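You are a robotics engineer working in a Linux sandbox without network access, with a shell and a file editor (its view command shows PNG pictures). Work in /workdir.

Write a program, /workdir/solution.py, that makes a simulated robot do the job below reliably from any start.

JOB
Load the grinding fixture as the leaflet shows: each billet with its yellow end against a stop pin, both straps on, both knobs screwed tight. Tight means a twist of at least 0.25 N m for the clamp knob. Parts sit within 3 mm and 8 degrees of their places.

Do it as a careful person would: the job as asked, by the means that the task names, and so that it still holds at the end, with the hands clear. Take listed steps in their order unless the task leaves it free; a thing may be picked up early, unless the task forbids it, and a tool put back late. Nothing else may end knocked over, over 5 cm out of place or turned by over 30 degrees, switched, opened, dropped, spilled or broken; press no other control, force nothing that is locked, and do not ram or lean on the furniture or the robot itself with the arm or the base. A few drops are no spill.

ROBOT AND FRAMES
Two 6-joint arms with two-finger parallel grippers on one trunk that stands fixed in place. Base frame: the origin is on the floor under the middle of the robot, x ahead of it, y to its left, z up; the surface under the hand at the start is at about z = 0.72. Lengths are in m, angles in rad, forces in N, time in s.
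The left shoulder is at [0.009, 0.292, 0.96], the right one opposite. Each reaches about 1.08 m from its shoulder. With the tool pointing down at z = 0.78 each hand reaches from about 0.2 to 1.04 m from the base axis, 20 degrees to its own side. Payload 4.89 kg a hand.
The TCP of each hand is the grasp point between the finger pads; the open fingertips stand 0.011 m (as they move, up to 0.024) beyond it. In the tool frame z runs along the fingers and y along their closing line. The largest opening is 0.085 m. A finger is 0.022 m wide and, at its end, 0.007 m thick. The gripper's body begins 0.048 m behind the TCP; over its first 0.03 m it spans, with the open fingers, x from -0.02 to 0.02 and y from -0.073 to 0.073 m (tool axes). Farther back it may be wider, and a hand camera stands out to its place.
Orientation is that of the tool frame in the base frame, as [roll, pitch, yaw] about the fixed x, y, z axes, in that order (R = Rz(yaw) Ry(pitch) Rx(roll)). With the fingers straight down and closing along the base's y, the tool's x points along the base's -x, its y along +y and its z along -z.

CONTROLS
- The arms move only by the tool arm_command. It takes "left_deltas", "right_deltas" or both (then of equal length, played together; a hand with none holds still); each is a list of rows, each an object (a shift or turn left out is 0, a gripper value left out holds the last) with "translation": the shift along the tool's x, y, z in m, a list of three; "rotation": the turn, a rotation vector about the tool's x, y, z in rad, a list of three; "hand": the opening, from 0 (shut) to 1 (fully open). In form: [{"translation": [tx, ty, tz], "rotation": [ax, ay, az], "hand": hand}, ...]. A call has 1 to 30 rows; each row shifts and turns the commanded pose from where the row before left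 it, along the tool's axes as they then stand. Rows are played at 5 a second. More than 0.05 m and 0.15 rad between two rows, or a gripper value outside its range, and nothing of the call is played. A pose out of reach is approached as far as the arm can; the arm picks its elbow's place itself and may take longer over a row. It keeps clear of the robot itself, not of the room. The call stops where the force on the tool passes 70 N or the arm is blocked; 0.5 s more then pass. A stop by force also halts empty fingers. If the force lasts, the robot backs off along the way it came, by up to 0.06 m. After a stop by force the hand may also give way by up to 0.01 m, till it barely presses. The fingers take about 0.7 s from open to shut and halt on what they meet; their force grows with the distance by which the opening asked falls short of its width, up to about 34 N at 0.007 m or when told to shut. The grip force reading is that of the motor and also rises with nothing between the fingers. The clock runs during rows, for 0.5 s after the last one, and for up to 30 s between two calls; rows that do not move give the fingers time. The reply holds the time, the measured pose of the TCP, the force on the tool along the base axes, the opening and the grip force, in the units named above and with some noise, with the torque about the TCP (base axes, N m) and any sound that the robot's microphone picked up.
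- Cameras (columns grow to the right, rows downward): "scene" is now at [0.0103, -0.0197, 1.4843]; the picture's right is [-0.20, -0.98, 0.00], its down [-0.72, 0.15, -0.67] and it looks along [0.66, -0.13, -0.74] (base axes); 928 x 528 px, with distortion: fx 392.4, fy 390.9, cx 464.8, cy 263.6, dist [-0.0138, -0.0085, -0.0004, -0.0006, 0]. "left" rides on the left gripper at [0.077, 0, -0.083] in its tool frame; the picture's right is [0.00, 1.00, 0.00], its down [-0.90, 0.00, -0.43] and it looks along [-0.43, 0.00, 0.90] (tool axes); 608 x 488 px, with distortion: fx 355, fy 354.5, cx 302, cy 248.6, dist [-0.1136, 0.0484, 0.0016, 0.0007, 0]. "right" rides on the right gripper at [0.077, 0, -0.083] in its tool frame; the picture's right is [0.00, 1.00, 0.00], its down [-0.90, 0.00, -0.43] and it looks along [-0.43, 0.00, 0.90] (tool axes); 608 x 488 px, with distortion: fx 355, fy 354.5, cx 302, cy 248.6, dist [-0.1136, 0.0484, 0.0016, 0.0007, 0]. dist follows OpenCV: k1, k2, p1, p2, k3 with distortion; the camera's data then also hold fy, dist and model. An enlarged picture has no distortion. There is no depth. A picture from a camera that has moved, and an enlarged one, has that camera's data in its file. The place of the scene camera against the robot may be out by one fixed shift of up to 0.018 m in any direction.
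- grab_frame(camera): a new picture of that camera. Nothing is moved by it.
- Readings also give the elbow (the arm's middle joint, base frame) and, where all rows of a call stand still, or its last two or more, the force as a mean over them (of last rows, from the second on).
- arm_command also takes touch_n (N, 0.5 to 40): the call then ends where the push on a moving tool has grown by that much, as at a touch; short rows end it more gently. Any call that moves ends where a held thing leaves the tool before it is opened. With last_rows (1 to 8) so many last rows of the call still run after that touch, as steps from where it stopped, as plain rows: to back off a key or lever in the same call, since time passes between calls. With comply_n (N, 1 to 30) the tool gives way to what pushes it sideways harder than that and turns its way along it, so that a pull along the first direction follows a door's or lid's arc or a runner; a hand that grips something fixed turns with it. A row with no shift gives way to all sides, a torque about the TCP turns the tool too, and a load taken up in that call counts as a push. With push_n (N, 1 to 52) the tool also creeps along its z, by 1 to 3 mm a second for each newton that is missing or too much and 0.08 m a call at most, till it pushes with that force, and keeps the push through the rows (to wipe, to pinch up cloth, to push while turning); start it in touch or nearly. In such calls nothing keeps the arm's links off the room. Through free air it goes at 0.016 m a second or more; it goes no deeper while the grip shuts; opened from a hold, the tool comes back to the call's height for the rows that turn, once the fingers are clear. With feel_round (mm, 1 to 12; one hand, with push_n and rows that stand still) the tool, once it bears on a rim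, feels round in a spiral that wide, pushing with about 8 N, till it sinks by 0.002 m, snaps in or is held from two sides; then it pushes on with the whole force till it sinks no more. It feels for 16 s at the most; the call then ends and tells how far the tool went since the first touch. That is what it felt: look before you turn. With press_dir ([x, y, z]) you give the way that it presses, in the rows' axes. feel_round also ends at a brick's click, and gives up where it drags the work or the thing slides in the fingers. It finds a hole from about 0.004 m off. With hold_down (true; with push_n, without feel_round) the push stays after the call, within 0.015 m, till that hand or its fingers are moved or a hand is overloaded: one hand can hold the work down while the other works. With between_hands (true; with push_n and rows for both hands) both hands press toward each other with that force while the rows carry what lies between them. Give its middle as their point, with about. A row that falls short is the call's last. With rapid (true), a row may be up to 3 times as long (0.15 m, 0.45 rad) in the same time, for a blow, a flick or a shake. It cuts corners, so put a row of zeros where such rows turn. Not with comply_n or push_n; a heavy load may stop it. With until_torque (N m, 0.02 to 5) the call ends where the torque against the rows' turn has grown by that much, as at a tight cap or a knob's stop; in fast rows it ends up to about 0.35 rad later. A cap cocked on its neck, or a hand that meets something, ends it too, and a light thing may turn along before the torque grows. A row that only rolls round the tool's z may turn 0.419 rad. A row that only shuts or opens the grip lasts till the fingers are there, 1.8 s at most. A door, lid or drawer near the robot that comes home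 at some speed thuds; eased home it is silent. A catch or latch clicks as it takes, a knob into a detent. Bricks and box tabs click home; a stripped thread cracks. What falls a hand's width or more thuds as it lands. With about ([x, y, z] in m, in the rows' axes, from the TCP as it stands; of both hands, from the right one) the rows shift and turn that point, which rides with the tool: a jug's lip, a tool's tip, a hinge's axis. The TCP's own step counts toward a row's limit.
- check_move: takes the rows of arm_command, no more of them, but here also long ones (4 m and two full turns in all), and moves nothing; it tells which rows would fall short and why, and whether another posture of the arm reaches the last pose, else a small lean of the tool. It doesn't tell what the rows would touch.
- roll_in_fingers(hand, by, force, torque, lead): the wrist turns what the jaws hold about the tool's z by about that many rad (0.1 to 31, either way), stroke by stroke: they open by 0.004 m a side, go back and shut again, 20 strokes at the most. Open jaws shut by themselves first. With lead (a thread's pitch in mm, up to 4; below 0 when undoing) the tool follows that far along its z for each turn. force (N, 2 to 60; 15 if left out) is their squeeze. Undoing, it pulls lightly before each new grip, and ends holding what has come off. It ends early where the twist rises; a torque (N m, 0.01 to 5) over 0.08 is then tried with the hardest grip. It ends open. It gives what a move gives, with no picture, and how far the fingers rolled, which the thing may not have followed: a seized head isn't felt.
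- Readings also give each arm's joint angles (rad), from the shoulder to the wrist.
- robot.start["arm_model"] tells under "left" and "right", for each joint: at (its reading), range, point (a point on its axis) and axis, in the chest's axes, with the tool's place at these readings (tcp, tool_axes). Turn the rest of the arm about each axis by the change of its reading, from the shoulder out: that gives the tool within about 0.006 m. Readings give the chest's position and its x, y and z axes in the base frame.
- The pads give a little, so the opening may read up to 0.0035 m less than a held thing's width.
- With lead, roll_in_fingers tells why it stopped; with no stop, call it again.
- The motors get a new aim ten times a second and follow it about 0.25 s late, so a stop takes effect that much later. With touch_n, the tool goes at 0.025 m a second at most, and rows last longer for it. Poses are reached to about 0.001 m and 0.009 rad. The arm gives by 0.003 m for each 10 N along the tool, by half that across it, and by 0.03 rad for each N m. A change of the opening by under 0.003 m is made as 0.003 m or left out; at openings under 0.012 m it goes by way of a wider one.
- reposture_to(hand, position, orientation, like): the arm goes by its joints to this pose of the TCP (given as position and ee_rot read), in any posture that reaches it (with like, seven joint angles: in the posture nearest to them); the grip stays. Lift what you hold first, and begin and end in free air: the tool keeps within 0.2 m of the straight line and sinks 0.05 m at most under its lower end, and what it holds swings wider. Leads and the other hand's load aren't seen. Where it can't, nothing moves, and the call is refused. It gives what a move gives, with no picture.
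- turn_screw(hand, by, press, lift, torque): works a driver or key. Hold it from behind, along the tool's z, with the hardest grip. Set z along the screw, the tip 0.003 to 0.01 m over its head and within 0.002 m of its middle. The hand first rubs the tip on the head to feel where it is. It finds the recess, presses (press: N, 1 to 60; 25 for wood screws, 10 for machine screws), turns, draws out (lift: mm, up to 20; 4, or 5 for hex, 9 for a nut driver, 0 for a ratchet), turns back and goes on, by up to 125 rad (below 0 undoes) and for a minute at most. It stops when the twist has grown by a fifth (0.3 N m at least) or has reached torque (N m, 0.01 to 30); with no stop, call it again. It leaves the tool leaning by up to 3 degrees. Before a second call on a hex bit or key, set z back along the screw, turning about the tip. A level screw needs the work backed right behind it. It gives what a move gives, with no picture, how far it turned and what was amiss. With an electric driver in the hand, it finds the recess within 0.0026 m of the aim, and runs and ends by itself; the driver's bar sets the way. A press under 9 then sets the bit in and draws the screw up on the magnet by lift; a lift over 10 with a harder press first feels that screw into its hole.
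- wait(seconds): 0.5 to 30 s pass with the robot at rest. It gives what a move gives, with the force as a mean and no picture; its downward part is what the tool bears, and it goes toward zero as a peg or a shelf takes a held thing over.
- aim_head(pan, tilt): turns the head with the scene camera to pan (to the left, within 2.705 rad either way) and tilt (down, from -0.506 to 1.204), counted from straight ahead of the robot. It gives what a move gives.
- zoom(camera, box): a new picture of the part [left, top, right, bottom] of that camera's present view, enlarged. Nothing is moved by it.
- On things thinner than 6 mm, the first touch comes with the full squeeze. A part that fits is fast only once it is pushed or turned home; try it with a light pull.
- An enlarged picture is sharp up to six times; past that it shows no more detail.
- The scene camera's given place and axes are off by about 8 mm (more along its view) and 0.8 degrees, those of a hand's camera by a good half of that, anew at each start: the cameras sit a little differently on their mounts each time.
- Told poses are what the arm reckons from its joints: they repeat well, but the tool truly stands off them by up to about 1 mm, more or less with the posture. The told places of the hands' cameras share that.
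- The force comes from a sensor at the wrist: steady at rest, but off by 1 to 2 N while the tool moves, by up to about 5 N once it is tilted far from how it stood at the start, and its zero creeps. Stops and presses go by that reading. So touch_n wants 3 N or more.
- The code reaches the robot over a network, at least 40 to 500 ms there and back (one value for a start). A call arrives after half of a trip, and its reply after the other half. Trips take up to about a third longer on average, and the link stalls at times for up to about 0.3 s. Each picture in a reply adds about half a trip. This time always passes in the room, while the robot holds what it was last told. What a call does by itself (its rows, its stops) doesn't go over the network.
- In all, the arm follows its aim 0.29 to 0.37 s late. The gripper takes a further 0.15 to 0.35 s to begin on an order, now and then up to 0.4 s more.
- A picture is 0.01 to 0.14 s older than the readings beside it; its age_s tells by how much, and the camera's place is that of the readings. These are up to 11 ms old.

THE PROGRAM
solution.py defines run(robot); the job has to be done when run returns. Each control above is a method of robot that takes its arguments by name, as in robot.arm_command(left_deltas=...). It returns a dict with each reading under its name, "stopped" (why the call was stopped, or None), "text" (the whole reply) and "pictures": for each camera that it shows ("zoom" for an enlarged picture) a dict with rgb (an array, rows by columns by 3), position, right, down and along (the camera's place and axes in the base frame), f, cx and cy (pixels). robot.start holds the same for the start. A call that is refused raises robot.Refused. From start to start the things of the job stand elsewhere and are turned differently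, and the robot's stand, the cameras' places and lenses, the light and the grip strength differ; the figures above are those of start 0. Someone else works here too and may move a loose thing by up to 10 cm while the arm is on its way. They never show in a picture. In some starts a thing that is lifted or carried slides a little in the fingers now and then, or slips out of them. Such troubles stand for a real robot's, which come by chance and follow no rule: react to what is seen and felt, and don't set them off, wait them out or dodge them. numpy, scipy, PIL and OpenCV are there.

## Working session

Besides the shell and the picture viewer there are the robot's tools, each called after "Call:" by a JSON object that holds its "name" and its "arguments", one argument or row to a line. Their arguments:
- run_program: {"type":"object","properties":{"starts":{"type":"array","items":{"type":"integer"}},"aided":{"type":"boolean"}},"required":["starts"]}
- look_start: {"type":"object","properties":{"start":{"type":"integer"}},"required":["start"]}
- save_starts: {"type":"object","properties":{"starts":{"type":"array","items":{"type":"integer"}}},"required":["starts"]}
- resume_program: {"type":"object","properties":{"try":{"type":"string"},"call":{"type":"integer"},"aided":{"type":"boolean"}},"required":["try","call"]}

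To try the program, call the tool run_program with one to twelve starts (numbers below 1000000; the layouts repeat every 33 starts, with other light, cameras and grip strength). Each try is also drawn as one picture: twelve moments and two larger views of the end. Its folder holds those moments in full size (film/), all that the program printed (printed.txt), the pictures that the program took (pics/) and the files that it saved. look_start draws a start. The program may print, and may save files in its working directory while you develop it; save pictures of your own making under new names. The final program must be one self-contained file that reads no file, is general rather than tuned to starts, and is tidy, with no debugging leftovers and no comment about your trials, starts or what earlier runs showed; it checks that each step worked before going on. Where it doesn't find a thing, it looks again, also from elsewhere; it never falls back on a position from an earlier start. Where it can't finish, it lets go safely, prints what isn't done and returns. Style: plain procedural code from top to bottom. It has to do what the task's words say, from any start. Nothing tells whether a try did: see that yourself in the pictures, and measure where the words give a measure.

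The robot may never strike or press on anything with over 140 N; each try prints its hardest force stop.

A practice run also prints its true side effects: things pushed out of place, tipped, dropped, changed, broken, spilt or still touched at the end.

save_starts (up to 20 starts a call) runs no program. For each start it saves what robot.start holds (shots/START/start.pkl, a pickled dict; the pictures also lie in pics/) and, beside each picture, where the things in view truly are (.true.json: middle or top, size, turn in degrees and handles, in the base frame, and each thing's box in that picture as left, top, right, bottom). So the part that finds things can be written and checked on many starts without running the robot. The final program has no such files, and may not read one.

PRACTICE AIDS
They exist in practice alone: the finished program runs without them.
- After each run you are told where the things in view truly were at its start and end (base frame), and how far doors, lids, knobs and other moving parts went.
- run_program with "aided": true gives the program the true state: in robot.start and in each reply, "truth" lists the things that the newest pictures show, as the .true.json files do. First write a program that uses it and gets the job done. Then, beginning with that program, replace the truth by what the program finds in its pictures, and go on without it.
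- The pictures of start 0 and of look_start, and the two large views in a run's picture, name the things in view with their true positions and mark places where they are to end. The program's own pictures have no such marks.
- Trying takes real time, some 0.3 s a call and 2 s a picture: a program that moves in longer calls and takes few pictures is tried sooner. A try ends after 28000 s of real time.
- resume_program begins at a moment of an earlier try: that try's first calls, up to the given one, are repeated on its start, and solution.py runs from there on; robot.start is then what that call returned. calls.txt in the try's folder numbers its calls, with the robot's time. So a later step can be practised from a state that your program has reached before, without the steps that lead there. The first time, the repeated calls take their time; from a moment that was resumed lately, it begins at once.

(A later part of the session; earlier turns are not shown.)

View /workdir/dev/fin_a.png

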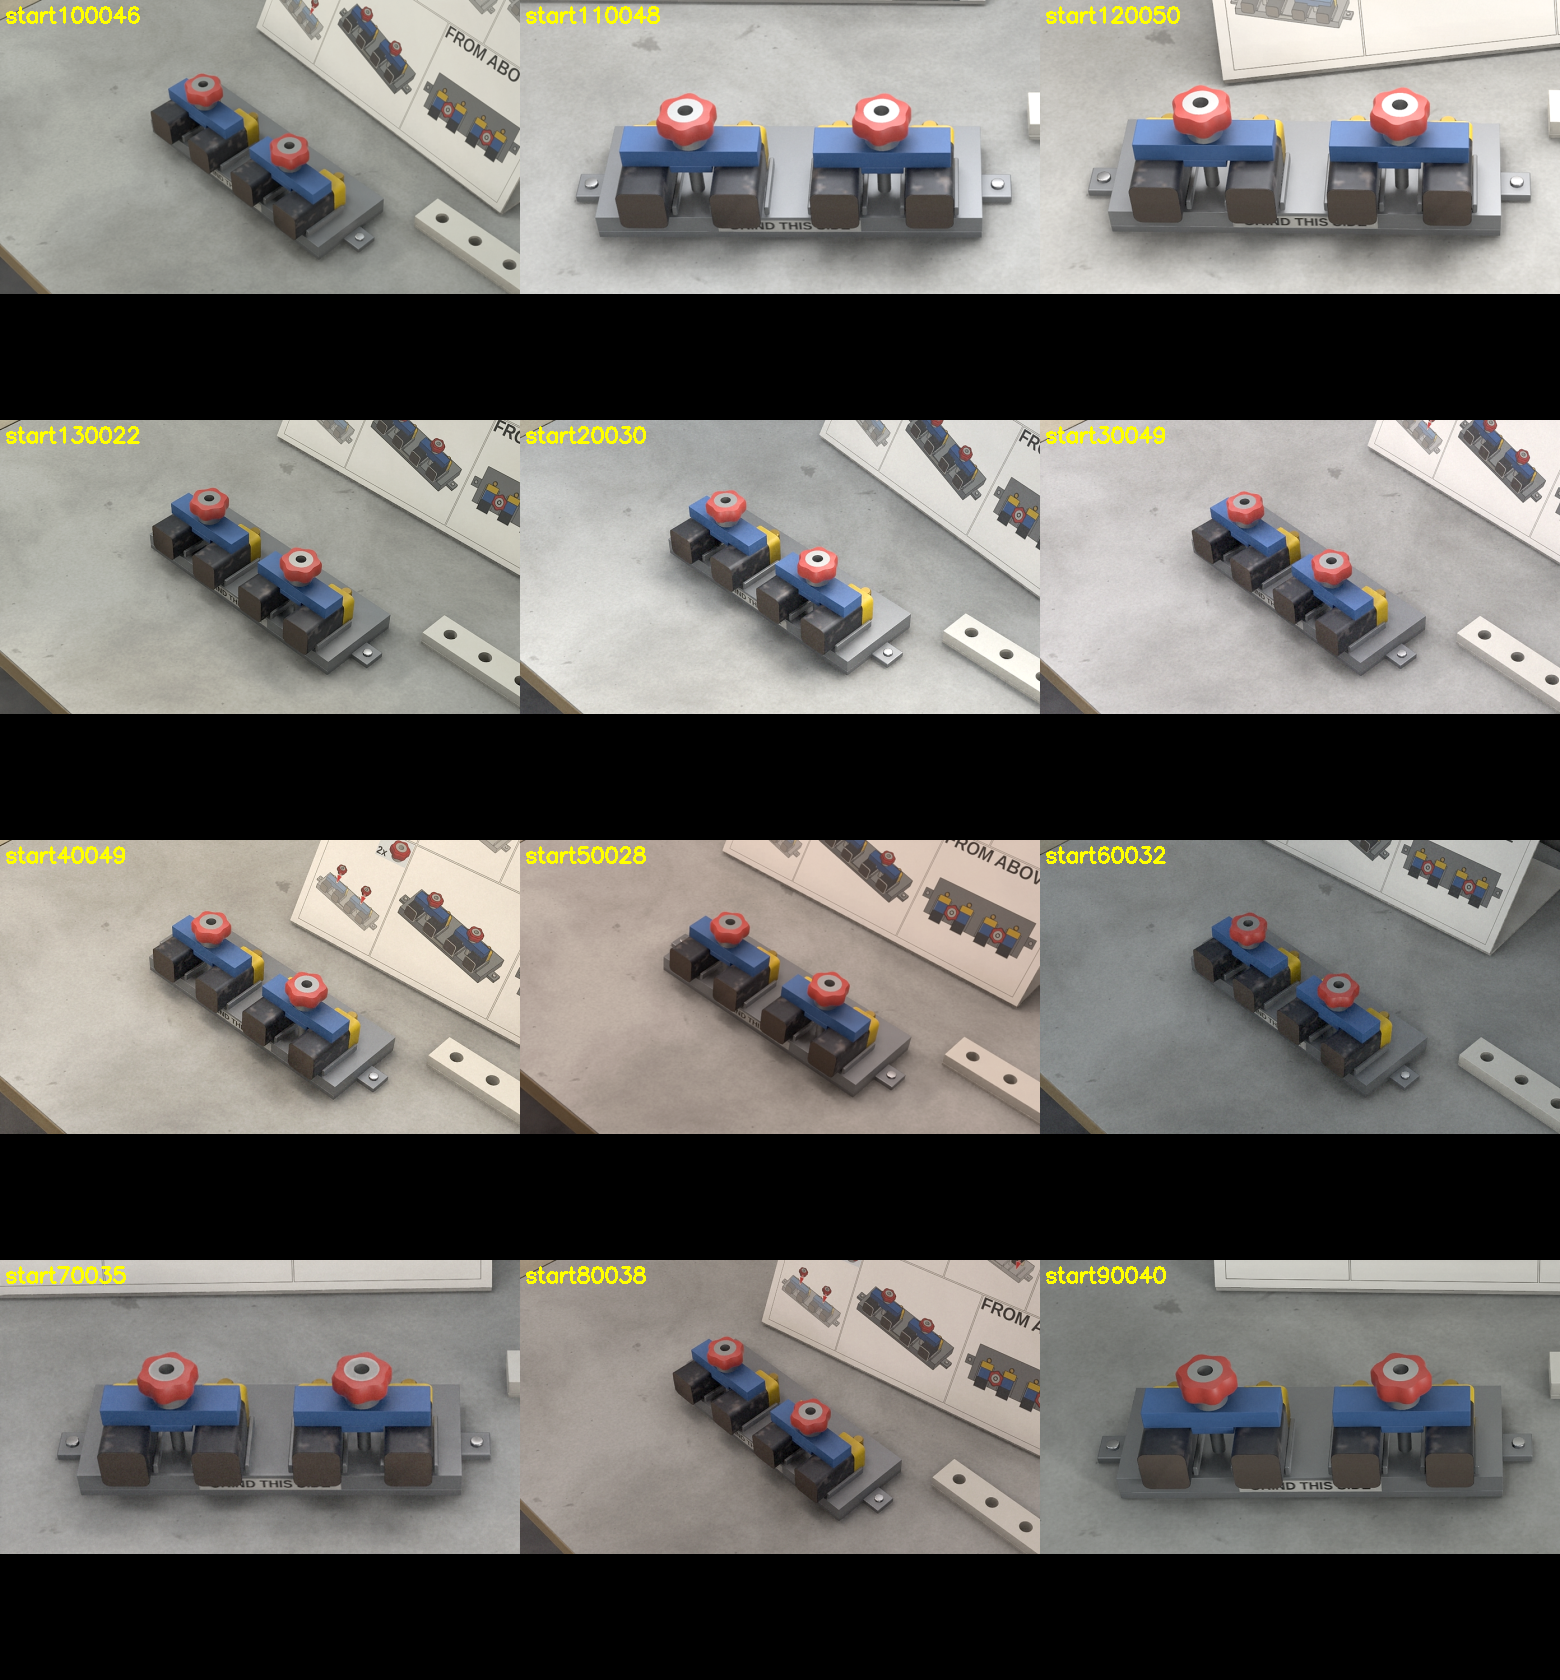

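View /workdir/dev/fin_b.png

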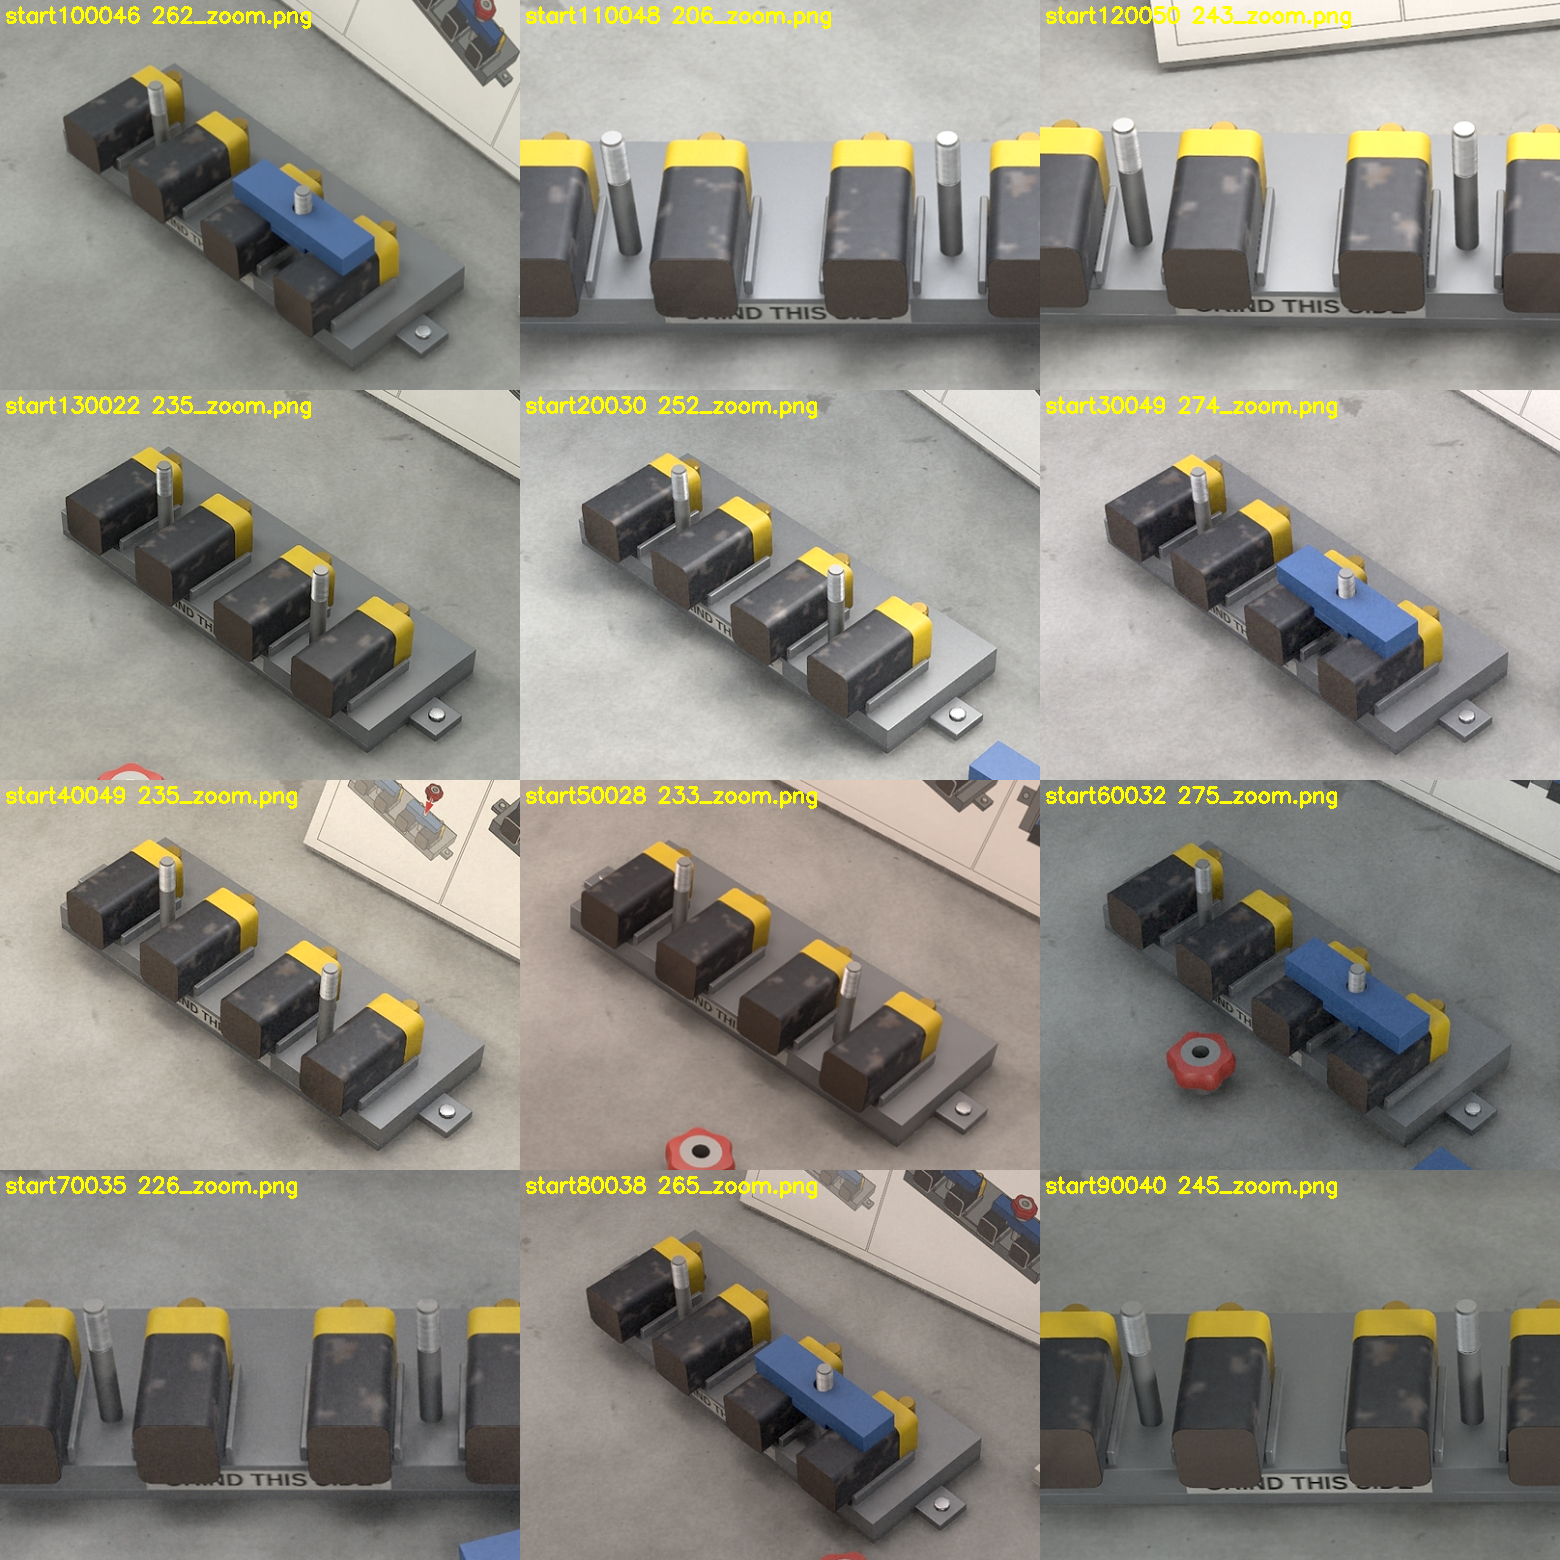

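Call:
{"name": "run_program", "arguments": {
  "starts": [140020,150021,160021,170022,180022,190022,200023,210023,220023,230024,240024,250025]
}}

```text
start 140020: the program ran to its end; ended at 985 s after 281 calls; force stops 0; side effects: none; picture: runs/032_start140020/film.png
truly, at the start (base frame, m): stop pin middle [0.664, -0.146, 0.745], turned -135.0 degrees; short billet middle [0.939, 0.343, 0.736], turned -135.0 degrees; stop pin middle [0.633, -0.177, 0.745], turned -135.0 degrees; short billet middle [0.85, 0.329, 0.736], turned 124.0 degrees; stop pin middle [0.602, -0.208, 0.745], turned -135.0 degrees; short billet middle [1.007, 0.285, 0.736], turned 56.0 degrees; stop pin middle [0.571, -0.239, 0.745], turned -135.0 degrees; short billet middle [0.962, 0.208, 0.736], turned -116.0 degrees; clamp strap middle [0.502, 0.055, 0.73], turned -163.0 degrees; clamp strap middle [0.484, -0.102, 0.73], turned 32.0 degrees; clamp knob middle [0.558, 0.131, 0.733], turned 80.0 degrees; clamp knob middle [0.408, -0.071, 0.733], turned -109.0 degrees
truly, at the end (base frame, m): stop pin middle [0.738, 0.006, 0.747], turned -109.0 degrees; short billet middle [0.803, 0.128, 0.756], turned -135.0 degrees; stop pin middle [0.693, -0.039, 0.747], turned -109.0 degrees; short billet middle [0.758, 0.083, 0.756], turned -135.0 degrees; stop pin middle [0.786, 0.054, 0.747], turned -119.0 degrees; short billet middle [0.709, 0.035, 0.756], turned -135.0 degrees; stop pin middle [0.831, 0.099, 0.747], turned -85.0 degrees; short billet middle [0.664, -0.011, 0.756], turned -135.0 degrees; clamp strap middle [0.783, 0.102, 0.777], turned -135.0 degrees; clamp strap middle [0.69, 0.01, 0.777], turned 45.0 degrees; clamp knob middle [0.783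, 0.102, 0.8], turned 40.0 degrees; clamp knob middle [0.69, 0.009, 0.8], turned -143.0 degrees
Trying again: the right hand didn't get where it should (stopped in row 8 (right hand): the held thing left the tool; the commanded pose is now the measured one)
Trying again: the right hand didn't get where it should (stopped in row 14 (right hand): the held thing left the tool; the commanded pose is now the measured one)
Trying again: the billet has slid in the fingers
The fixture is loaded and both knobs are tight.

start 150021: the program ran to its end; ended at 1005 s after 264 calls; force stops 0; side effects: none; picture: runs/032_start150021/film.png
truly, at the start (base frame, m): stop pin middle [0.735, -0.217, 0.745], turned -135.0 degrees; short billet middle [0.816, 0.258, 0.736], turned -123.0 degrees; stop pin middle [0.704, -0.248, 0.745], turned -135.0 degrees; short billet middle [0.883, 0.181, 0.736], turned -130.0 degrees; stop pin middle [0.673, -0.279, 0.745], turned -135.0 degrees; short billet middle [0.944, 0.242, 0.736], turned 48.0 degrees; stop pin middle [0.641, -0.31, 0.745], turned -135.0 degrees; short billet middle [0.972, -0.009, 0.736], turned 162.0 degrees; clamp strap middle [0.587, -0.149, 0.73], turned -119.0 degrees; clamp strap middle [0.622, -0.244, 0.73], turned -148.0 degrees; clamp knob middle [0.735, 0.044, 0.733], turned 1.0 degrees; clamp knob middle [0.489, -0.067, 0.733], turned -100.0 degrees
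truly, at the end (base frame, m): short billet middle [0.735, -0.081, 0.756], turned -135.0 degrees; stop pin middle [0.857, -0.017, 0.747], turned -84.0 degrees; short billet middle [0.828, 0.012, 0.756], turned -134.0 degrees; short billet middle [0.78, -0.035, 0.756], turned -135.0 degrees; stop pin middle [0.764, -0.11, 0.747], turned -84.0 degrees; short billet middle [0.873, 0.058, 0.756], turned -135.0 degrees; clamp strap middle [0.854, 0.032, 0.777], turned 45.0 degrees; clamp strap middle [0.762, -0.062, 0.777], turned -135.0 degrees; clamp knob middle [0.854, 0.031, 0.8], turned -43.0 degrees; clamp knob middle [0.761, -0.062, 0.8], turned -146.0 degrees
The fixture is loaded and both knobs are tight.

start 160021: the program ran to its end; ended at 972 s after 272 calls; force stops 0; side effects: none; picture: runs/032_start160021/film.png
truly, at the start (base frame, m): stop pin middle [0.735, -0.076, 0.745], turned -135.0 degrees; short billet middle [0.928, 0.426, 0.736], turned 66.0 degrees; stop pin middle [0.674, -0.095, 0.741], turned -156.0 degrees; short billet middle [0.843, 0.286, 0.736], turned -151.0 degrees; stop pin middle [0.672, -0.138, 0.745], turned -135.0 degrees; short billet middle [1.067, 0.316, 0.736], turned 59.0 degrees; stop pin middle [0.641, -0.169, 0.745], turned -135.0 degrees; short billet middle [1.07, 0.209, 0.736], turned -114.0 degrees; clamp strap middle [0.627, 0.064, 0.73], turned -102.0 degrees; clamp strap middle [0.597, -0.073, 0.73], turned 14.0 degrees; clamp knob middle [0.731, 0.207, 0.733], turned 172.0 degrees; clamp knob middle [0.534, 0.006, 0.733], turned -153.0 degrees
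truly, at the end (base frame, m): stop pin middle [0.902, 0.169, 0.747], turned -58.0 degrees; short billet middle [0.735, 0.061, 0.756], turned -135.0 degrees; stop pin middle [0.763, 0.031, 0.747], turned -127.0 degrees; short billet middle [0.78, 0.105, 0.756], turned -135.0 degrees; stop pin middle [0.857, 0.124, 0.747], turned -58.0 degrees; short billet middle [0.828, 0.153, 0.756], turned -135.0 degrees; stop pin middle [0.809, 0.076, 0.747], turned -58.0 degrees; short billet middle [0.874, 0.199, 0.756], turned -135.0 degrees; clamp strap middle [0.855, 0.173, 0.777], turned 45.0 degrees; clamp strap middle [0.762, 0.079, 0.777], turned 45.0 degrees; clamp knob middle [0.761, 0.079, 0.8], turned 140.0 degrees; clamp knob middle [0.854, 0.173, 0.8], turned -162.0 degrees
The fixture is loaded and both knobs are tight.

start 170022: the program ran to its end; ended at 1105 s after 308 calls; force stops 0; side effects: none; picture: runs/032_start170022/film.png
truly, at the start (base frame, m): stop pin middle [0.817, -0.181, 0.726], turned 11.0 degrees; short billet middle [0.951, 0.322, 0.736], turned -128.0 degrees; stop pin middle [0.674, -0.243, 0.741], turned 99.0 degrees; short billet middle [0.812, 0.146, 0.736], turned -134.0 degrees; stop pin middle [0.672, -0.279, 0.745], turned -135.0 degrees; short billet middle [1.047, 0.252, 0.736], turned 73.0 degrees; stop pin middle [0.724, -0.348, 0.741], turned -59.0 degrees; short billet middle [1.041, 0.129, 0.736], turned -127.0 degrees; clamp strap middle [0.627, -0.026, 0.73], turned -125.0 degrees; clamp strap middle [0.596, -0.198, 0.73], turned -162.0 degrees; clamp knob middle [0.565, 0.011, 0.733], turned -41.0 degrees; clamp knob middle [0.468, -0.17, 0.733], turned -56.0 degrees
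truly, at the end (base frame, m): stop pin middle [0.902, 0.028, 0.747], turned 71.0 degrees; short billet middle [0.828, 0.012, 0.756], turned -135.0 degrees; stop pin middle [0.764, -0.11, 0.747], turned 96.0 degrees; short billet middle [0.735, -0.081, 0.756], turned -135.0 degrees; stop pin middle [0.857, -0.017, 0.747], turned -84.0 degrees; short billet middle [0.873, 0.057, 0.756], turned -135.0 degrees; short billet middle [0.78, -0.036, 0.756], turned -135.0 degrees; clamp strap middle [0.854, 0.031, 0.777], turned -135.0 degrees; clamp strap middle [0.76, -0.063, 0.777], turned -135.0 degrees; clamp knob middle [0.854, 0.031, 0.8], turned -82.0 degrees; clamp knob middle [0.761, -0.062, 0.8], turned -97.0 degrees
The fixture is loaded and both knobs are tight.

start 180022: the program ran to its end; ended at 959 s after 247 calls; force stops 0; side effects: none; picture: runs/032_start180022/film.png
truly, at the start (base frame, m): stop pin middle [0.823, -0.134, 0.745], turned -90.0 degrees; short billet middle [0.652, 0.375, 0.736], turned -115.0 degrees; stop pin middle [0.823, -0.178, 0.745], turned -90.0 degrees; short billet middle [0.671, 0.242, 0.736], turned -62.0 degrees; stop pin middle [0.823, -0.222, 0.745], turned -90.0 degrees; short billet middle [0.743, 0.378, 0.736], turned 86.0 degrees; stop pin middle [0.823, -0.266, 0.745], turned -90.0 degrees; short billet middle [0.862, 0.212, 0.736], turned -70.0 degrees; clamp strap middle [0.634, -0.051, 0.73], turned -123.0 degrees; clamp strap middle [0.768, -0.221, 0.73], turned -94.0 degrees; clamp knob middle [0.623, -0.162, 0.733], turned -126.0 degrees; clamp knob middle [0.635, -0.315, 0.733], turned -118.0 degrees
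truly, at the end (base frame, m): stop pin middle [0.768, 0.026, 0.747], turned -12.0 degrees; short billet middle [0.727, 0.093, 0.756], turned -90.0 degrees; stop pin middle [0.768, 0.158, 0.747], turned -40.0 degrees; short billet middle [0.727, -0.038, 0.756], turned -90.0 degrees; stop pin middle [0.768, -0.038, 0.747], turned -2.0 degrees; short billet middle [0.727, 0.026, 0.756], turned -90.0 degrees; stop pin middle [0.768, 0.094, 0.747], turned -1.0 degrees; short billet middle [0.727, 0.158, 0.756], turned -90.0 degrees; clamp strap middle [0.733, 0.127, 0.777], turned -90.0 degrees; clamp strap middle [0.732, -0.005, 0.777], turned -90.0 degrees; clamp knob middle [0.732, 0.126, 0.8], turned -136.0 degrees; clamp knob middle [0.732, -0.006, 0.8], turned -143.0 degrees; finger nut middle [0.608, 0.605, 0.727], turned -90.0 degrees; finger nut middle [0.608, 0.675, 0.727], turned -90.0 degrees
The fixture is loaded and both knobs are tight.

start 190022: the program ran to its end; ended at 1007 s after 295 calls; force stops 0; side effects: none; picture: runs/032_start190022/film.png
truly, at the start (base frame, m): stop pin middle [0.699, -0.111, 0.745], turned -135.0 degrees; short billet middle [0.846, 0.39, 0.736], turned -128.0 degrees; stop pin middle [0.668, -0.142, 0.745], turned -135.0 degrees; short billet middle [0.859, 0.286, 0.736], turned -53.0 degrees; stop pin middle [0.637, -0.173, 0.745], turned -135.0 degrees; short billet middle [0.996, 0.339, 0.736], turned 69.0 degrees; stop pin middle [0.606, -0.204, 0.745], turned -135.0 degrees; short billet middle [1.043, 0.163, 0.736], turned -141.0 degrees; clamp strap middle [0.562, 0.063, 0.73], turned -133.0 degrees; clamp strap middle [0.602, -0.113, 0.73], turned -125.0 degrees; clamp knob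 middle [0.656, 0.161, 0.733], turned -40.0 degrees; clamp knob middle [0.521, -0.038, 0.733], turned -105.0 degrees
truly, at the end (base frame, m): stop pin middle [0.774, 0.041, 0.747], turned -108.0 degrees; short billet middle [0.838, 0.163, 0.756], turned -135.0 degrees; stop pin middle [0.729, -0.004, 0.747], turned -108.0 degrees; short billet middle [0.793, 0.118, 0.756], turned -136.0 degrees; short billet middle [0.699, 0.024, 0.756], turned -135.0 degrees; stop pin middle [0.822, 0.089, 0.747], turned 173.0 degrees; short billet middle [0.744, 0.07, 0.756], turned -135.0 degrees; clamp strap middle [0.725, 0.044, 0.777], turned -135.0 degrees; clamp strap middle [0.819, 0.137, 0.777], turned -135.0 degrees; clamp knob middle [0.725, 0.044, 0.8], turned -81.0 degrees; clamp knob middle [0.819, 0.137, 0.8], turned -129.0 degrees
Trying again: the left hand didn't get where it should (stopped in row 22 (left hand): the held thing left the tool; the commanded pose is now the measured one)
Trying again: the left hand didn't get where it should (stopped in row 18 (left hand): the held thing left the tool; the commanded pose is now the measured one)
The fixture is loaded and both knobs are tight.

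start 200023: the program ran to its end; ended at 975 s after 250 calls; force stops 0; side effects: none; picture: runs/032_start200023/film.png
truly, at the start (base frame, m): stop pin middle [0.735, -0.076, 0.745], turned -135.0 degrees; short billet middle [1.001, 0.393, 0.736], turned -159.0 degrees; stop pin middle [0.704, -0.107, 0.745], turned -135.0 degrees; short billet middle [0.863, 0.377, 0.736], turned -66.0 degrees; stop pin middle [0.672, -0.138, 0.745], turned -135.0 degrees; short billet middle [0.913, 0.297, 0.736], turned 28.0 degrees; stop pin middle [0.641, -0.169, 0.745], turned -135.0 degrees; short billet middle [0.999, 0.137, 0.736], turned -133.0 degrees; clamp strap middle [0.613, 0.076, 0.73], turned -141.0 degrees; clamp strap middle [0.578, -0.047, 0.73], turned -169.0 degrees; clamp knob middle [0.585, 0.158, 0.733], turned -99.0 degrees; clamp knob middle [0.439, 0.003, 0.733], turned 14.0 degrees
truly, at the end (base frame, m): stop pin middle [0.902, 0.169, 0.747], turned -58.0 degrees; short billet middle [0.78, 0.106, 0.756], turned -135.0 degrees; stop pin middle [0.764, 0.031, 0.747], turned -109.0 degrees; short billet middle [0.828, 0.154, 0.756], turned -135.0 degrees; stop pin middle [0.809, 0.077, 0.747], turned -118.0 degrees; short billet middle [0.873, 0.198, 0.756], turned -135.0 degrees; stop pin middle [0.857, 0.124, 0.747], turned -58.0 degrees; short billet middle [0.735, 0.06, 0.756], turned -135.0 degrees; clamp strap middle [0.761, 0.08, 0.777], turned -135.0 degrees; clamp strap middle [0.854, 0.172, 0.777], turned -135.0 degrees; clamp knob middle [0.854, 0.173, 0.8], turned -130.0 degrees; clamp knob middle [0.761, 0.079, 0.8], turned -7.0 degrees
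The fixture is loaded and both knobs are tight.

start 210023: the program ran to its end; ended at 948 s after 267 calls; force stops 0; side effects: none; picture: runs/032_start210023/film.png
truly, at the start (base frame, m): stop pin middle [0.735, -0.076, 0.745], turned -135.0 degrees; short billet middle [1.008, 0.422, 0.736], turned -113.0 degrees; stop pin middle [0.704, -0.107, 0.745], turned -135.0 degrees; short billet middle [0.758, 0.316, 0.736], turned 156.0 degrees; stop pin middle [0.672, -0.138, 0.745], turned -135.0 degrees; short billet middle [1.087, 0.293, 0.736], turned 23.0 degrees; stop pin middle [0.641, -0.169, 0.745], turned -135.0 degrees; short billet middle [0.945, 0.32, 0.736], turned -157.0 degrees; clamp strap middle [0.629, 0.055, 0.73], turned -99.0 degrees; clamp strap middle [0.653, -0.039, 0.73], turned -148.0 degrees; clamp knob middle [0.658, 0.199, 0.733], turned 11.0 degrees; clamp knob middle [0.581, 0.13, 0.733], turned -147.0 degrees
truly, at the end (base frame, m): stop pin middle [0.857, 0.125, 0.747], turned 167.0 degrees; short billet middle [0.828, 0.154, 0.756], turned -135.0 degrees; stop pin middle [0.764, 0.031, 0.747], turned -108.0 degrees; short billet middle [0.778, 0.108, 0.756], turned -135.0 degrees; stop pin middle [0.809, 0.076, 0.747], turned -105.0 degrees; short billet middle [0.874, 0.199, 0.756], turned -135.0 degrees; stop pin middle [0.902, 0.169, 0.747], turned -58.0 degrees; short billet middle [0.735, 0.06, 0.756], turned -135.0 degrees; clamp strap middle [0.855, 0.173, 0.777], turned 45.0 degrees; clamp strap middle [0.761, 0.08, 0.777], turned -135.0 degrees; clamp knob middle [0.854, 0.173, 0.8], turned -37.0 degrees; clamp knob middle [0.761, 0.079, 0.8], turned 174.0 degrees
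Trying again: the fingers met something on the way to a billet
The fixture is loaded and both knobs are tight.

start 220023: the program ran to its end; ended at 1057 s after 296 calls; force stops 0; side effects: none; picture: runs/032_start220023/film.png
truly, at the start (base frame, m): stop pin middle [0.873, -0.084, 0.745], turned -90.0 degrees; short billet middle [0.628, 0.446, 0.736], turned -120.0 degrees; stop pin middle [0.873, -0.128, 0.745], turned -90.0 degrees; short billet middle [0.633, 0.255, 0.736], turned -73.0 degrees; stop pin middle [0.873, -0.172, 0.745], turned -90.0 degrees; short billet middle [0.729, 0.402, 0.736], turned 80.0 degrees; stop pin middle [0.873, -0.216, 0.745], turned -90.0 degrees; short billet middle [0.928, 0.298, 0.736], turned -93.0 degrees; clamp strap middle [0.663, -0.088, 0.73], turned 86.0 degrees; clamp strap middle [0.717, -0.105, 0.73], turned -102.0 degrees; clamp knob middle [0.654, 0.005, 0.733], turned -169.0 degrees; clamp knob middle [0.671, -0.28, 0.733], turned -144.0 degrees; jaw sensor middle [0.768, 0.66, 0.75], turned -90.0 degrees; finger nut middle [0.658, 0.655, 0.727], turned -90.0 degrees
truly, at the end (base frame, m): stop pin middle [0.818, 0.012, 0.747], turned -100.0 degrees; short billet middle [0.777, 0.208, 0.756], turned -90.0 degrees; stop pin middle [0.818, 0.076, 0.747], turned -13.0 degrees; short billet middle [0.777, 0.012, 0.756], turned -90.0 degrees; short billet middle [0.777, 0.144, 0.756], turned -90.0 degrees; stop pin middle [0.818, 0.144, 0.747], turned -30.0 degrees; short billet middle [0.777, 0.076, 0.756], turned -90.0 degrees; clamp strap middle [0.782, 0.044, 0.777], turned 90.0 degrees; clamp strap middle [0.782, 0.175, 0.777], turned -90.0 degrees; clamp knob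 middle [0.782, 0.044, 0.8], turned 143.0 degrees; clamp knob middle [0.782, 0.176, 0.8], turned -156.0 degrees; finger nut middle [0.658, 0.655, 0.727], turned -90.0 degrees
Trying again: the right hand didn't get where it should (stopped in row 5 (right hand): the held thing left the tool; the commanded pose is now the measured one)
Trying again: the stop pin has slid in the fingers
The fixture is loaded and both knobs are tight.

start 230024: the program ran to its end; ended at 1029 s after 246 calls; force stops 0; side effects: none; picture: runs/032_start230024/film.png
truly, at the start (base frame, m): stop pin middle [0.699, -0.181, 0.745], turned -135.0 degrees; short billet middle [0.907, 0.286, 0.736], turned -135.0 degrees; stop pin middle [0.659, -0.184, 0.741], turned -158.0 degrees; short billet middle [0.728, 0.18, 0.736], turned 88.0 degrees; stop pin middle [0.637, -0.244, 0.745], turned -135.0 degrees; short billet middle [0.859, 0.194, 0.736], turned 25.0 degrees; stop pin middle [0.606, -0.275, 0.745], turned -135.0 degrees; short billet middle [0.971, 0.139, 0.736], turned -106.0 degrees; clamp strap middle [0.548, -0.037, 0.73], turned 3.0 degrees; clamp strap middle [0.594, -0.117, 0.73], turned -159.0 degrees; clamp knob middle [0.666, 0.094, 0.733], turned -176.0 degrees; clamp knob middle [0.469, -0.191, 0.733], turned -173.0 degrees; leaflet middle [0.991, -0.18, 0.853], turned -145.0 degrees
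truly, at the end (base frame, m): stop pin middle [0.867, 0.064, 0.747], turned -119.0 degrees; short billet middle [0.699, -0.046, 0.756], turned -135.0 degrees; stop pin middle [0.728, -0.075, 0.747], turned -135.0 degrees; short billet middle [0.837, 0.093, 0.756], turned -135.0 degrees; short billet middle [0.793, 0.048, 0.756], turned -135.0 degrees; stop pin middle [0.822, 0.019, 0.747], turned -86.0 degrees; short billet middle [0.745, 0.0, 0.756], turned -135.0 degrees; clamp strap middle [0.819, 0.067, 0.777], turned 45.0 degrees; clamp strap middle [0.725, -0.026, 0.777], turned -135.0 degrees; clamp knob middle [0.725, -0.027, 0.8], turned 128.0 degrees; clamp knob middle [0.819, 0.067, 0.8], turned 174.0 degrees
The fixture is loaded and both knobs are tight.

start 240024: the program ran to its end; ended at 1001 s after 275 calls; force stops 0; side effects: none; picture: runs/032_start240024/film.png
truly, at the start (base frame, m): stop pin middle [0.629, -0.111, 0.745], turned -135.0 degrees; short billet middle [0.888, 0.36, 0.736], turned -115.0 degrees; stop pin middle [0.598, -0.142, 0.745], turned -135.0 degrees; short billet middle [0.847, 0.19, 0.736], turned -137.0 degrees; stop pin middle [0.566, -0.173, 0.745], turned -135.0 degrees; short billet middle [1.036, 0.167, 0.736], turned 24.0 degrees; stop pin middle [0.535, -0.204, 0.745], turned -135.0 degrees; short billet middle [0.939, 0.113, 0.736], turned -141.0 degrees; clamp strap middle [0.492, 0.014, 0.73], turned -114.0 degrees; clamp strap middle [0.483, -0.109, 0.73], turned -140.0 degrees; clamp knob middle [0.513, 0.125, 0.733], turned -167.0 degrees; clamp knob middle [0.378, -0.053, 0.733], turned -101.0 degrees; leaflet middle [0.945, -0.104, 0.853], turned -133.0 degrees
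truly, at the end (base frame, m): stop pin middle [0.657, -0.004, 0.747], turned -109.0 degrees; short billet middle [0.629, 0.025, 0.756], turned -135.0 degrees; stop pin middle [0.751, 0.089, 0.747], turned -109.0 degrees; short billet middle [0.767, 0.163, 0.756], turned -134.0 degrees; stop pin middle [0.796, 0.135, 0.747], turned -108.0 degrees; short billet middle [0.674, 0.07, 0.756], turned -135.0 degrees; stop pin middle [0.703, 0.041, 0.747], turned -96.0 degrees; short billet middle [0.722, 0.118, 0.756], turned -135.0 degrees; clamp strap middle [0.748, 0.138, 0.777], turned -136.0 degrees; clamp strap middle [0.654, 0.044, 0.777], turned -135.0 degrees; clamp knob middle [0.748, 0.137, 0.8], turned 161.0 degrees; clamp knob middle [0.655, 0.044, 0.8], turned -144.0 degrees
Trying again: the strap isn't in the fingers
The fixture is loaded and both knobs are tight.

start 250025: the program ran to its end; ended at 1021 s after 283 calls; force stops 0; side effects: none; picture: runs/032_start250025/film.png
truly, at the start (base frame, m): stop pin middle [0.699, -0.182, 0.745], turned -135.0 degrees; short billet middle [0.947, 0.32, 0.736], turned -101.0 degrees; stop pin middle [0.668, -0.213, 0.745], turned -135.0 degrees; short billet middle [0.836, 0.234, 0.736], turned 18.0 degrees; stop pin middle [0.637, -0.244, 0.745], turned -135.0 degrees; short billet middle [1.056, 0.183, 0.736], turned 68.0 degrees; stop pin middle [0.555, -0.315, 0.741], turned 87.0 degrees; short billet middle [1.001, 0.09, 0.736], turned -157.0 degrees; clamp strap middle [0.548, -0.056, 0.73], turned 68.0 degrees; clamp strap middle [0.557, -0.185, 0.73], turned -135.0 degrees; clamp knob middle [0.563, 0.074, 0.733], turned 137.0 degrees; clamp knob middle [0.447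, -0.083, 0.733], turned 120.0 degrees; leaflet middle [1.014, -0.15, 0.853], turned -141.0 degrees
truly, at the end (base frame, m): stop pin middle [0.728, -0.075, 0.747], turned -108.0 degrees; short billet middle [0.793, 0.048, 0.756], turned -135.0 degrees; stop pin middle [0.867, 0.064, 0.747], turned -58.0 degrees; short billet middle [0.838, 0.093, 0.756], turned -135.0 degrees; stop pin middle [0.773, -0.03, 0.747], turned -87.0 degrees; short billet middle [0.745, 0.0, 0.756], turned -135.0 degrees; stop pin middle [0.821, 0.018, 0.747], turned 131.0 degrees; short billet middle [0.699, -0.046, 0.756], turned -135.0 degrees; clamp strap middle [0.819, 0.066, 0.777], turned -135.0 degrees; clamp strap middle [0.725, -0.028, 0.777], turned -135.0 degrees; clamp knob middle [0.725, -0.027, 0.8], turned 83.0 degrees; clamp knob middle [0.819, 0.066, 0.8], turned 111.0 degrees
Trying again: the fingers met something on the way to a billet
The fixture is loaded and both knobs are tight.
```

```bash
cd /workdir && ls runs/032_start210023 && head -c 600 runs/032_start210023/calls.txt && echo && wc -l runs/032_start210023/calls.txt && sed -n '95,235p' runs/032_start210023/calls.txt | cut -c1-150 | awk '{printf "%s; ", $0} END{print ""}' | cut -c1-9000; cat dev/mont.py
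```

```text
calls.txt
film
film.png
pics
printed.txt
solution.py
1 2.6 s arm_command
2 5.3 s arm_command
3 6.5 s aim_head
4 6.7 s zoom
5 6.8 s zoom
6 8.2 s zoom
7 8.4 s zoom
8 14.8 s arm_command
9 14.9 s zoom
10 18.2 s arm_command
11 18.3 s zoom
12 21.6 s arm_command
13 21.7 s zoom
14 25.1 s arm_command
15 25.2 s zoom
16 28.5 s arm_command
17 28.6 s zoom
18 33.9 s arm_command
19 38.1 s arm_command
20 38.2 s zoom
21 41.5 s arm_command
22 41.6 s zoom
23 44.9 s arm_command
24 45.0 s zoom
25 48.2 s arm_command
26 48.4 s zoom
27 51.6 s arm_command
28 51.8 s zoom
29 56.8 s arm_command
30 57.0 s zoom
31 58.5 s zoom
32 59.0 s zoom
33 77.3 s arm_command
34 77.4 s zo
267 runs/032_start210023/calls.txt
95 226.2 s zoom; 96 227.6 s zoom; 97 240.0 s arm_command; 98 240.1 s zoom; 99 242.4 s arm_command; 100 244.7 s arm_command; 101 246.3 s arm_command; 102 253.6 s arm_command; 103 254.9 s arm_command; 104 255.1 s zoom; 105 259.8 s arm_command; 106 260.8 s arm_command; 107 262.6 s arm_command; 108 263.5 s arm_command; 109 266.5 s arm_command; 110 267.8 s arm_command; 111 269.1 s arm_command; 112 270.7 s arm_command; 113 274.9 s arm_command; 114 275.0 s zoom; 115 276.4 s zoom; 116 286.4 s arm_command; 117 286.5 s zoom; 118 287.8 s arm_command; 119 290.2 s arm_command; 120 292.4 s arm_command; 121 296.4 s arm_command; 122 296.6 s zoom; 123 301.3 s arm_command; 124 302.3 s arm_command; 125 304.2 s arm_command; 126 305.2 s arm_command; 127 306.9 s arm_command; 128 308.2 s arm_command; 129 309.8 s arm_command; 130 311.3 s arm_command; 131 315.7 s arm_command; 132 315.8 s zoom; 133 317.1 s zoom; 134 326.7 s arm_command; 135 326.9 s zoom; 136 328.2 s arm_command; 137 329.7 s arm_command; 138 331.1 s arm_command; 139 332.4 s arm_command; 140 337.0 s arm_command; 141 337.1 s zoom; 142 338.6 s zoom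; 143 347.2 s arm_command; 144 347.4 s zoom; 145 348.7 s arm_command; 146 351.1 s arm_command; 147 353.1 s arm_command; 148 359.7 s arm_command; 149 359.8 s zoom; 150 364.7 s arm_command; 151 365.6 s arm_command; 152 367.6 s arm_command; 153 368.5 s arm_command; 154 371.7 s arm_command; 155 373.1 s arm_command; 156 374.4 s arm_command; 157 376.0 s arm_command; 158 380.2 s arm_command; 159 380.3 s zoom; 160 381.7 s zoom; 161 393.1 s arm_command; 162 393.2 s zoom; 163 394.4 s arm_command; 164 396.8 s arm_command; 165 399.2 s arm_command; 166 403.5 s arm_command; 167 403.6 s zoom; 168 407.3 s arm_command; 169 408.7 s arm_command; 170 410.1 s arm_command; 171 411.7 s arm_command; 172 415.6 s arm_command; 173 415.8 s zoom; 174 417.2 s zoom; 175 425.9 s arm_command; 176 426.0 s zoom; 177 427.4 s arm_command; 178 429.7 s arm_command; 179 431.8 s arm_command; 180 436.8 s arm_command; 181 436.9 s zoom; 182 441.7 s arm_command; 183 442.6 s arm_command; 184 444.6 s arm_command; 185 445.5 s arm_command; 186 447.8 s arm_command; 187 449.2 s arm_command; 188 450.6 s arm_command; 189 452.1 s arm_command; 190 456.9 s arm_command; 191 457.0 s zoom; 192 458.3 s zoom; 193 462.0 s zoom; 194 462.7 s zoom; 195 471.1 s arm_command; 196 471.2 s zoom; 197 472.3 s arm_command; 198 474.7 s arm_command; 199 476.7 s arm_command; 200 481.2 s arm_command; 201 481.3 s zoom; 202 482.4 s arm_command; 203 483.4 s arm_command; 204 486.4 s arm_command; 205 487.8 s arm_command; 206 489.1 s arm_command; 207 493.9 s arm_command; 208 494.1 s zoom; 209 494.8 s zoom; 210 501.6 s arm_command; 211 501.7 s zoom; 212 503.0 s arm_command; 213 505.4 s arm_command; 214 506.7 s arm_command; 215 513.4 s arm_command; 216 513.5 s zoom; 217 514.9 s arm_command; 218 515.9 s arm_command; 219 518.9 s arm_command; 220 520.2 s arm_command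; 221 521.8 s arm_command; 222 526.0 s arm_command; 223 526.1 s zoom; 224 526.9 s zoom; 225 529.3 s zoom; 226 530.7 s zoom; 227 537.3 s arm_command; 228 537.4 s zoom; 229 538.5 s arm_command; 230 540.9 s arm_command; 231 543.1 s arm_command; 232 548.7 s arm_command; 233 548.8 s zoom; 234 550.0 s arm_command; 235 551.0 s arm_command; 
import sys,cv2,numpy as np
out,d=sys.argv[1:3]; tiles=[]
for n in sys.argv[3:]:
    im=cv2.imread('%s/pics/%s_zoom.png'%(d,n)); im=np.clip((im/255.)**0.7*255*1.15,0,255).astype('u1')
    s=min(560/im.shape[1],450/im.shape[0]); im=cv2.resize(im,None,fx=s,fy=s,interpolation=cv2.INTER_AREA)
    t=np.zeros((450,560,3),'u1'); t[:im.shape[0],:im.shape[1]]=im
    cv2.putText(t,n,(5,22),0,0.7,(0,255,255),2); tiles.append(t)
while len(tiles)%3: tiles.append(np.zeros_like(tiles[0]))
cv2.imwrite(out,np.vstack([np.hstack(tiles[i:i+3]) for i in range(0,len(tiles),3)]))
```

```bash
cd /workdir && python dev/mont.py dev/a.png runs/032_start210023 114 122 132 149 159 173 181 191 208
```

```text
[ WARN:0@0.058] global loadsave.cpp:275 findDecoder imread_('runs/032_start210023/pics/122_zoom.png'): can't open/read file: check file path/integrity
Traceback (most recent call last):
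  File "/workdir/dev/mont.py", line 4, in <module>
    im=cv2.imread('%s/pics/%s_zoom.png'%(d,n)); im=np.clip((im/255.)**0.7*255*1.15,0,255).astype('u1')
                                                            ~~^~~~~
TypeError: unsupported operand type(s) for /: 'NoneType' and 'float'
```

View /workdir/dev/a.png

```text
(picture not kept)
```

```bash
cd /workdir && ls runs/032_start210023/pics | grep zoom.png | sed 's/_zoom.png//' | sort -n | tr '\n' ' '; echo; grep zoom runs/032_start210023/calls.txt | awk '{printf "%s ", $1}'; echo; ls runs/032_start210023/pics | grep -v zoom | head
```

```text
005 006 007 008 011 013 016 018 021 025 028 030 033 035 038 039 040 043 049 058 059 062 068 076 077 080 086 094 095 098 105 114 115 116 118 121 128 139 140 143 148 159 160 163 169 170 173 178 189 190 193 198 205 206 208 213 224 225 226 227 230 235 242 243 246 251 258 259 260 262 264 269 285 286 288 293 309 310 
4 5 6 7 9 11 13 15 17 20 22 24 26 28 30 31 32 34 39 46 47 49 54 61 62 64 69 76 77 79 85 93 94 95 96 98 104 114 115 117 122 132 133 135 141 142 144 149 159 160 162 167 173 174 176 181 191 192 193 194 196 201 208 209 211 216 223 224 225 226 228 233 245 246 248 253 266 267 
000_left.json
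000_left.png
000_right.json
000_right.png
000_scene.json
000_scene.png
```

```bash
cd /workdir && python dev/mont.py dev/b.png runs/032_start210023 139 148 159 178 189 213 224 242 258
```

```text
(no output)
```

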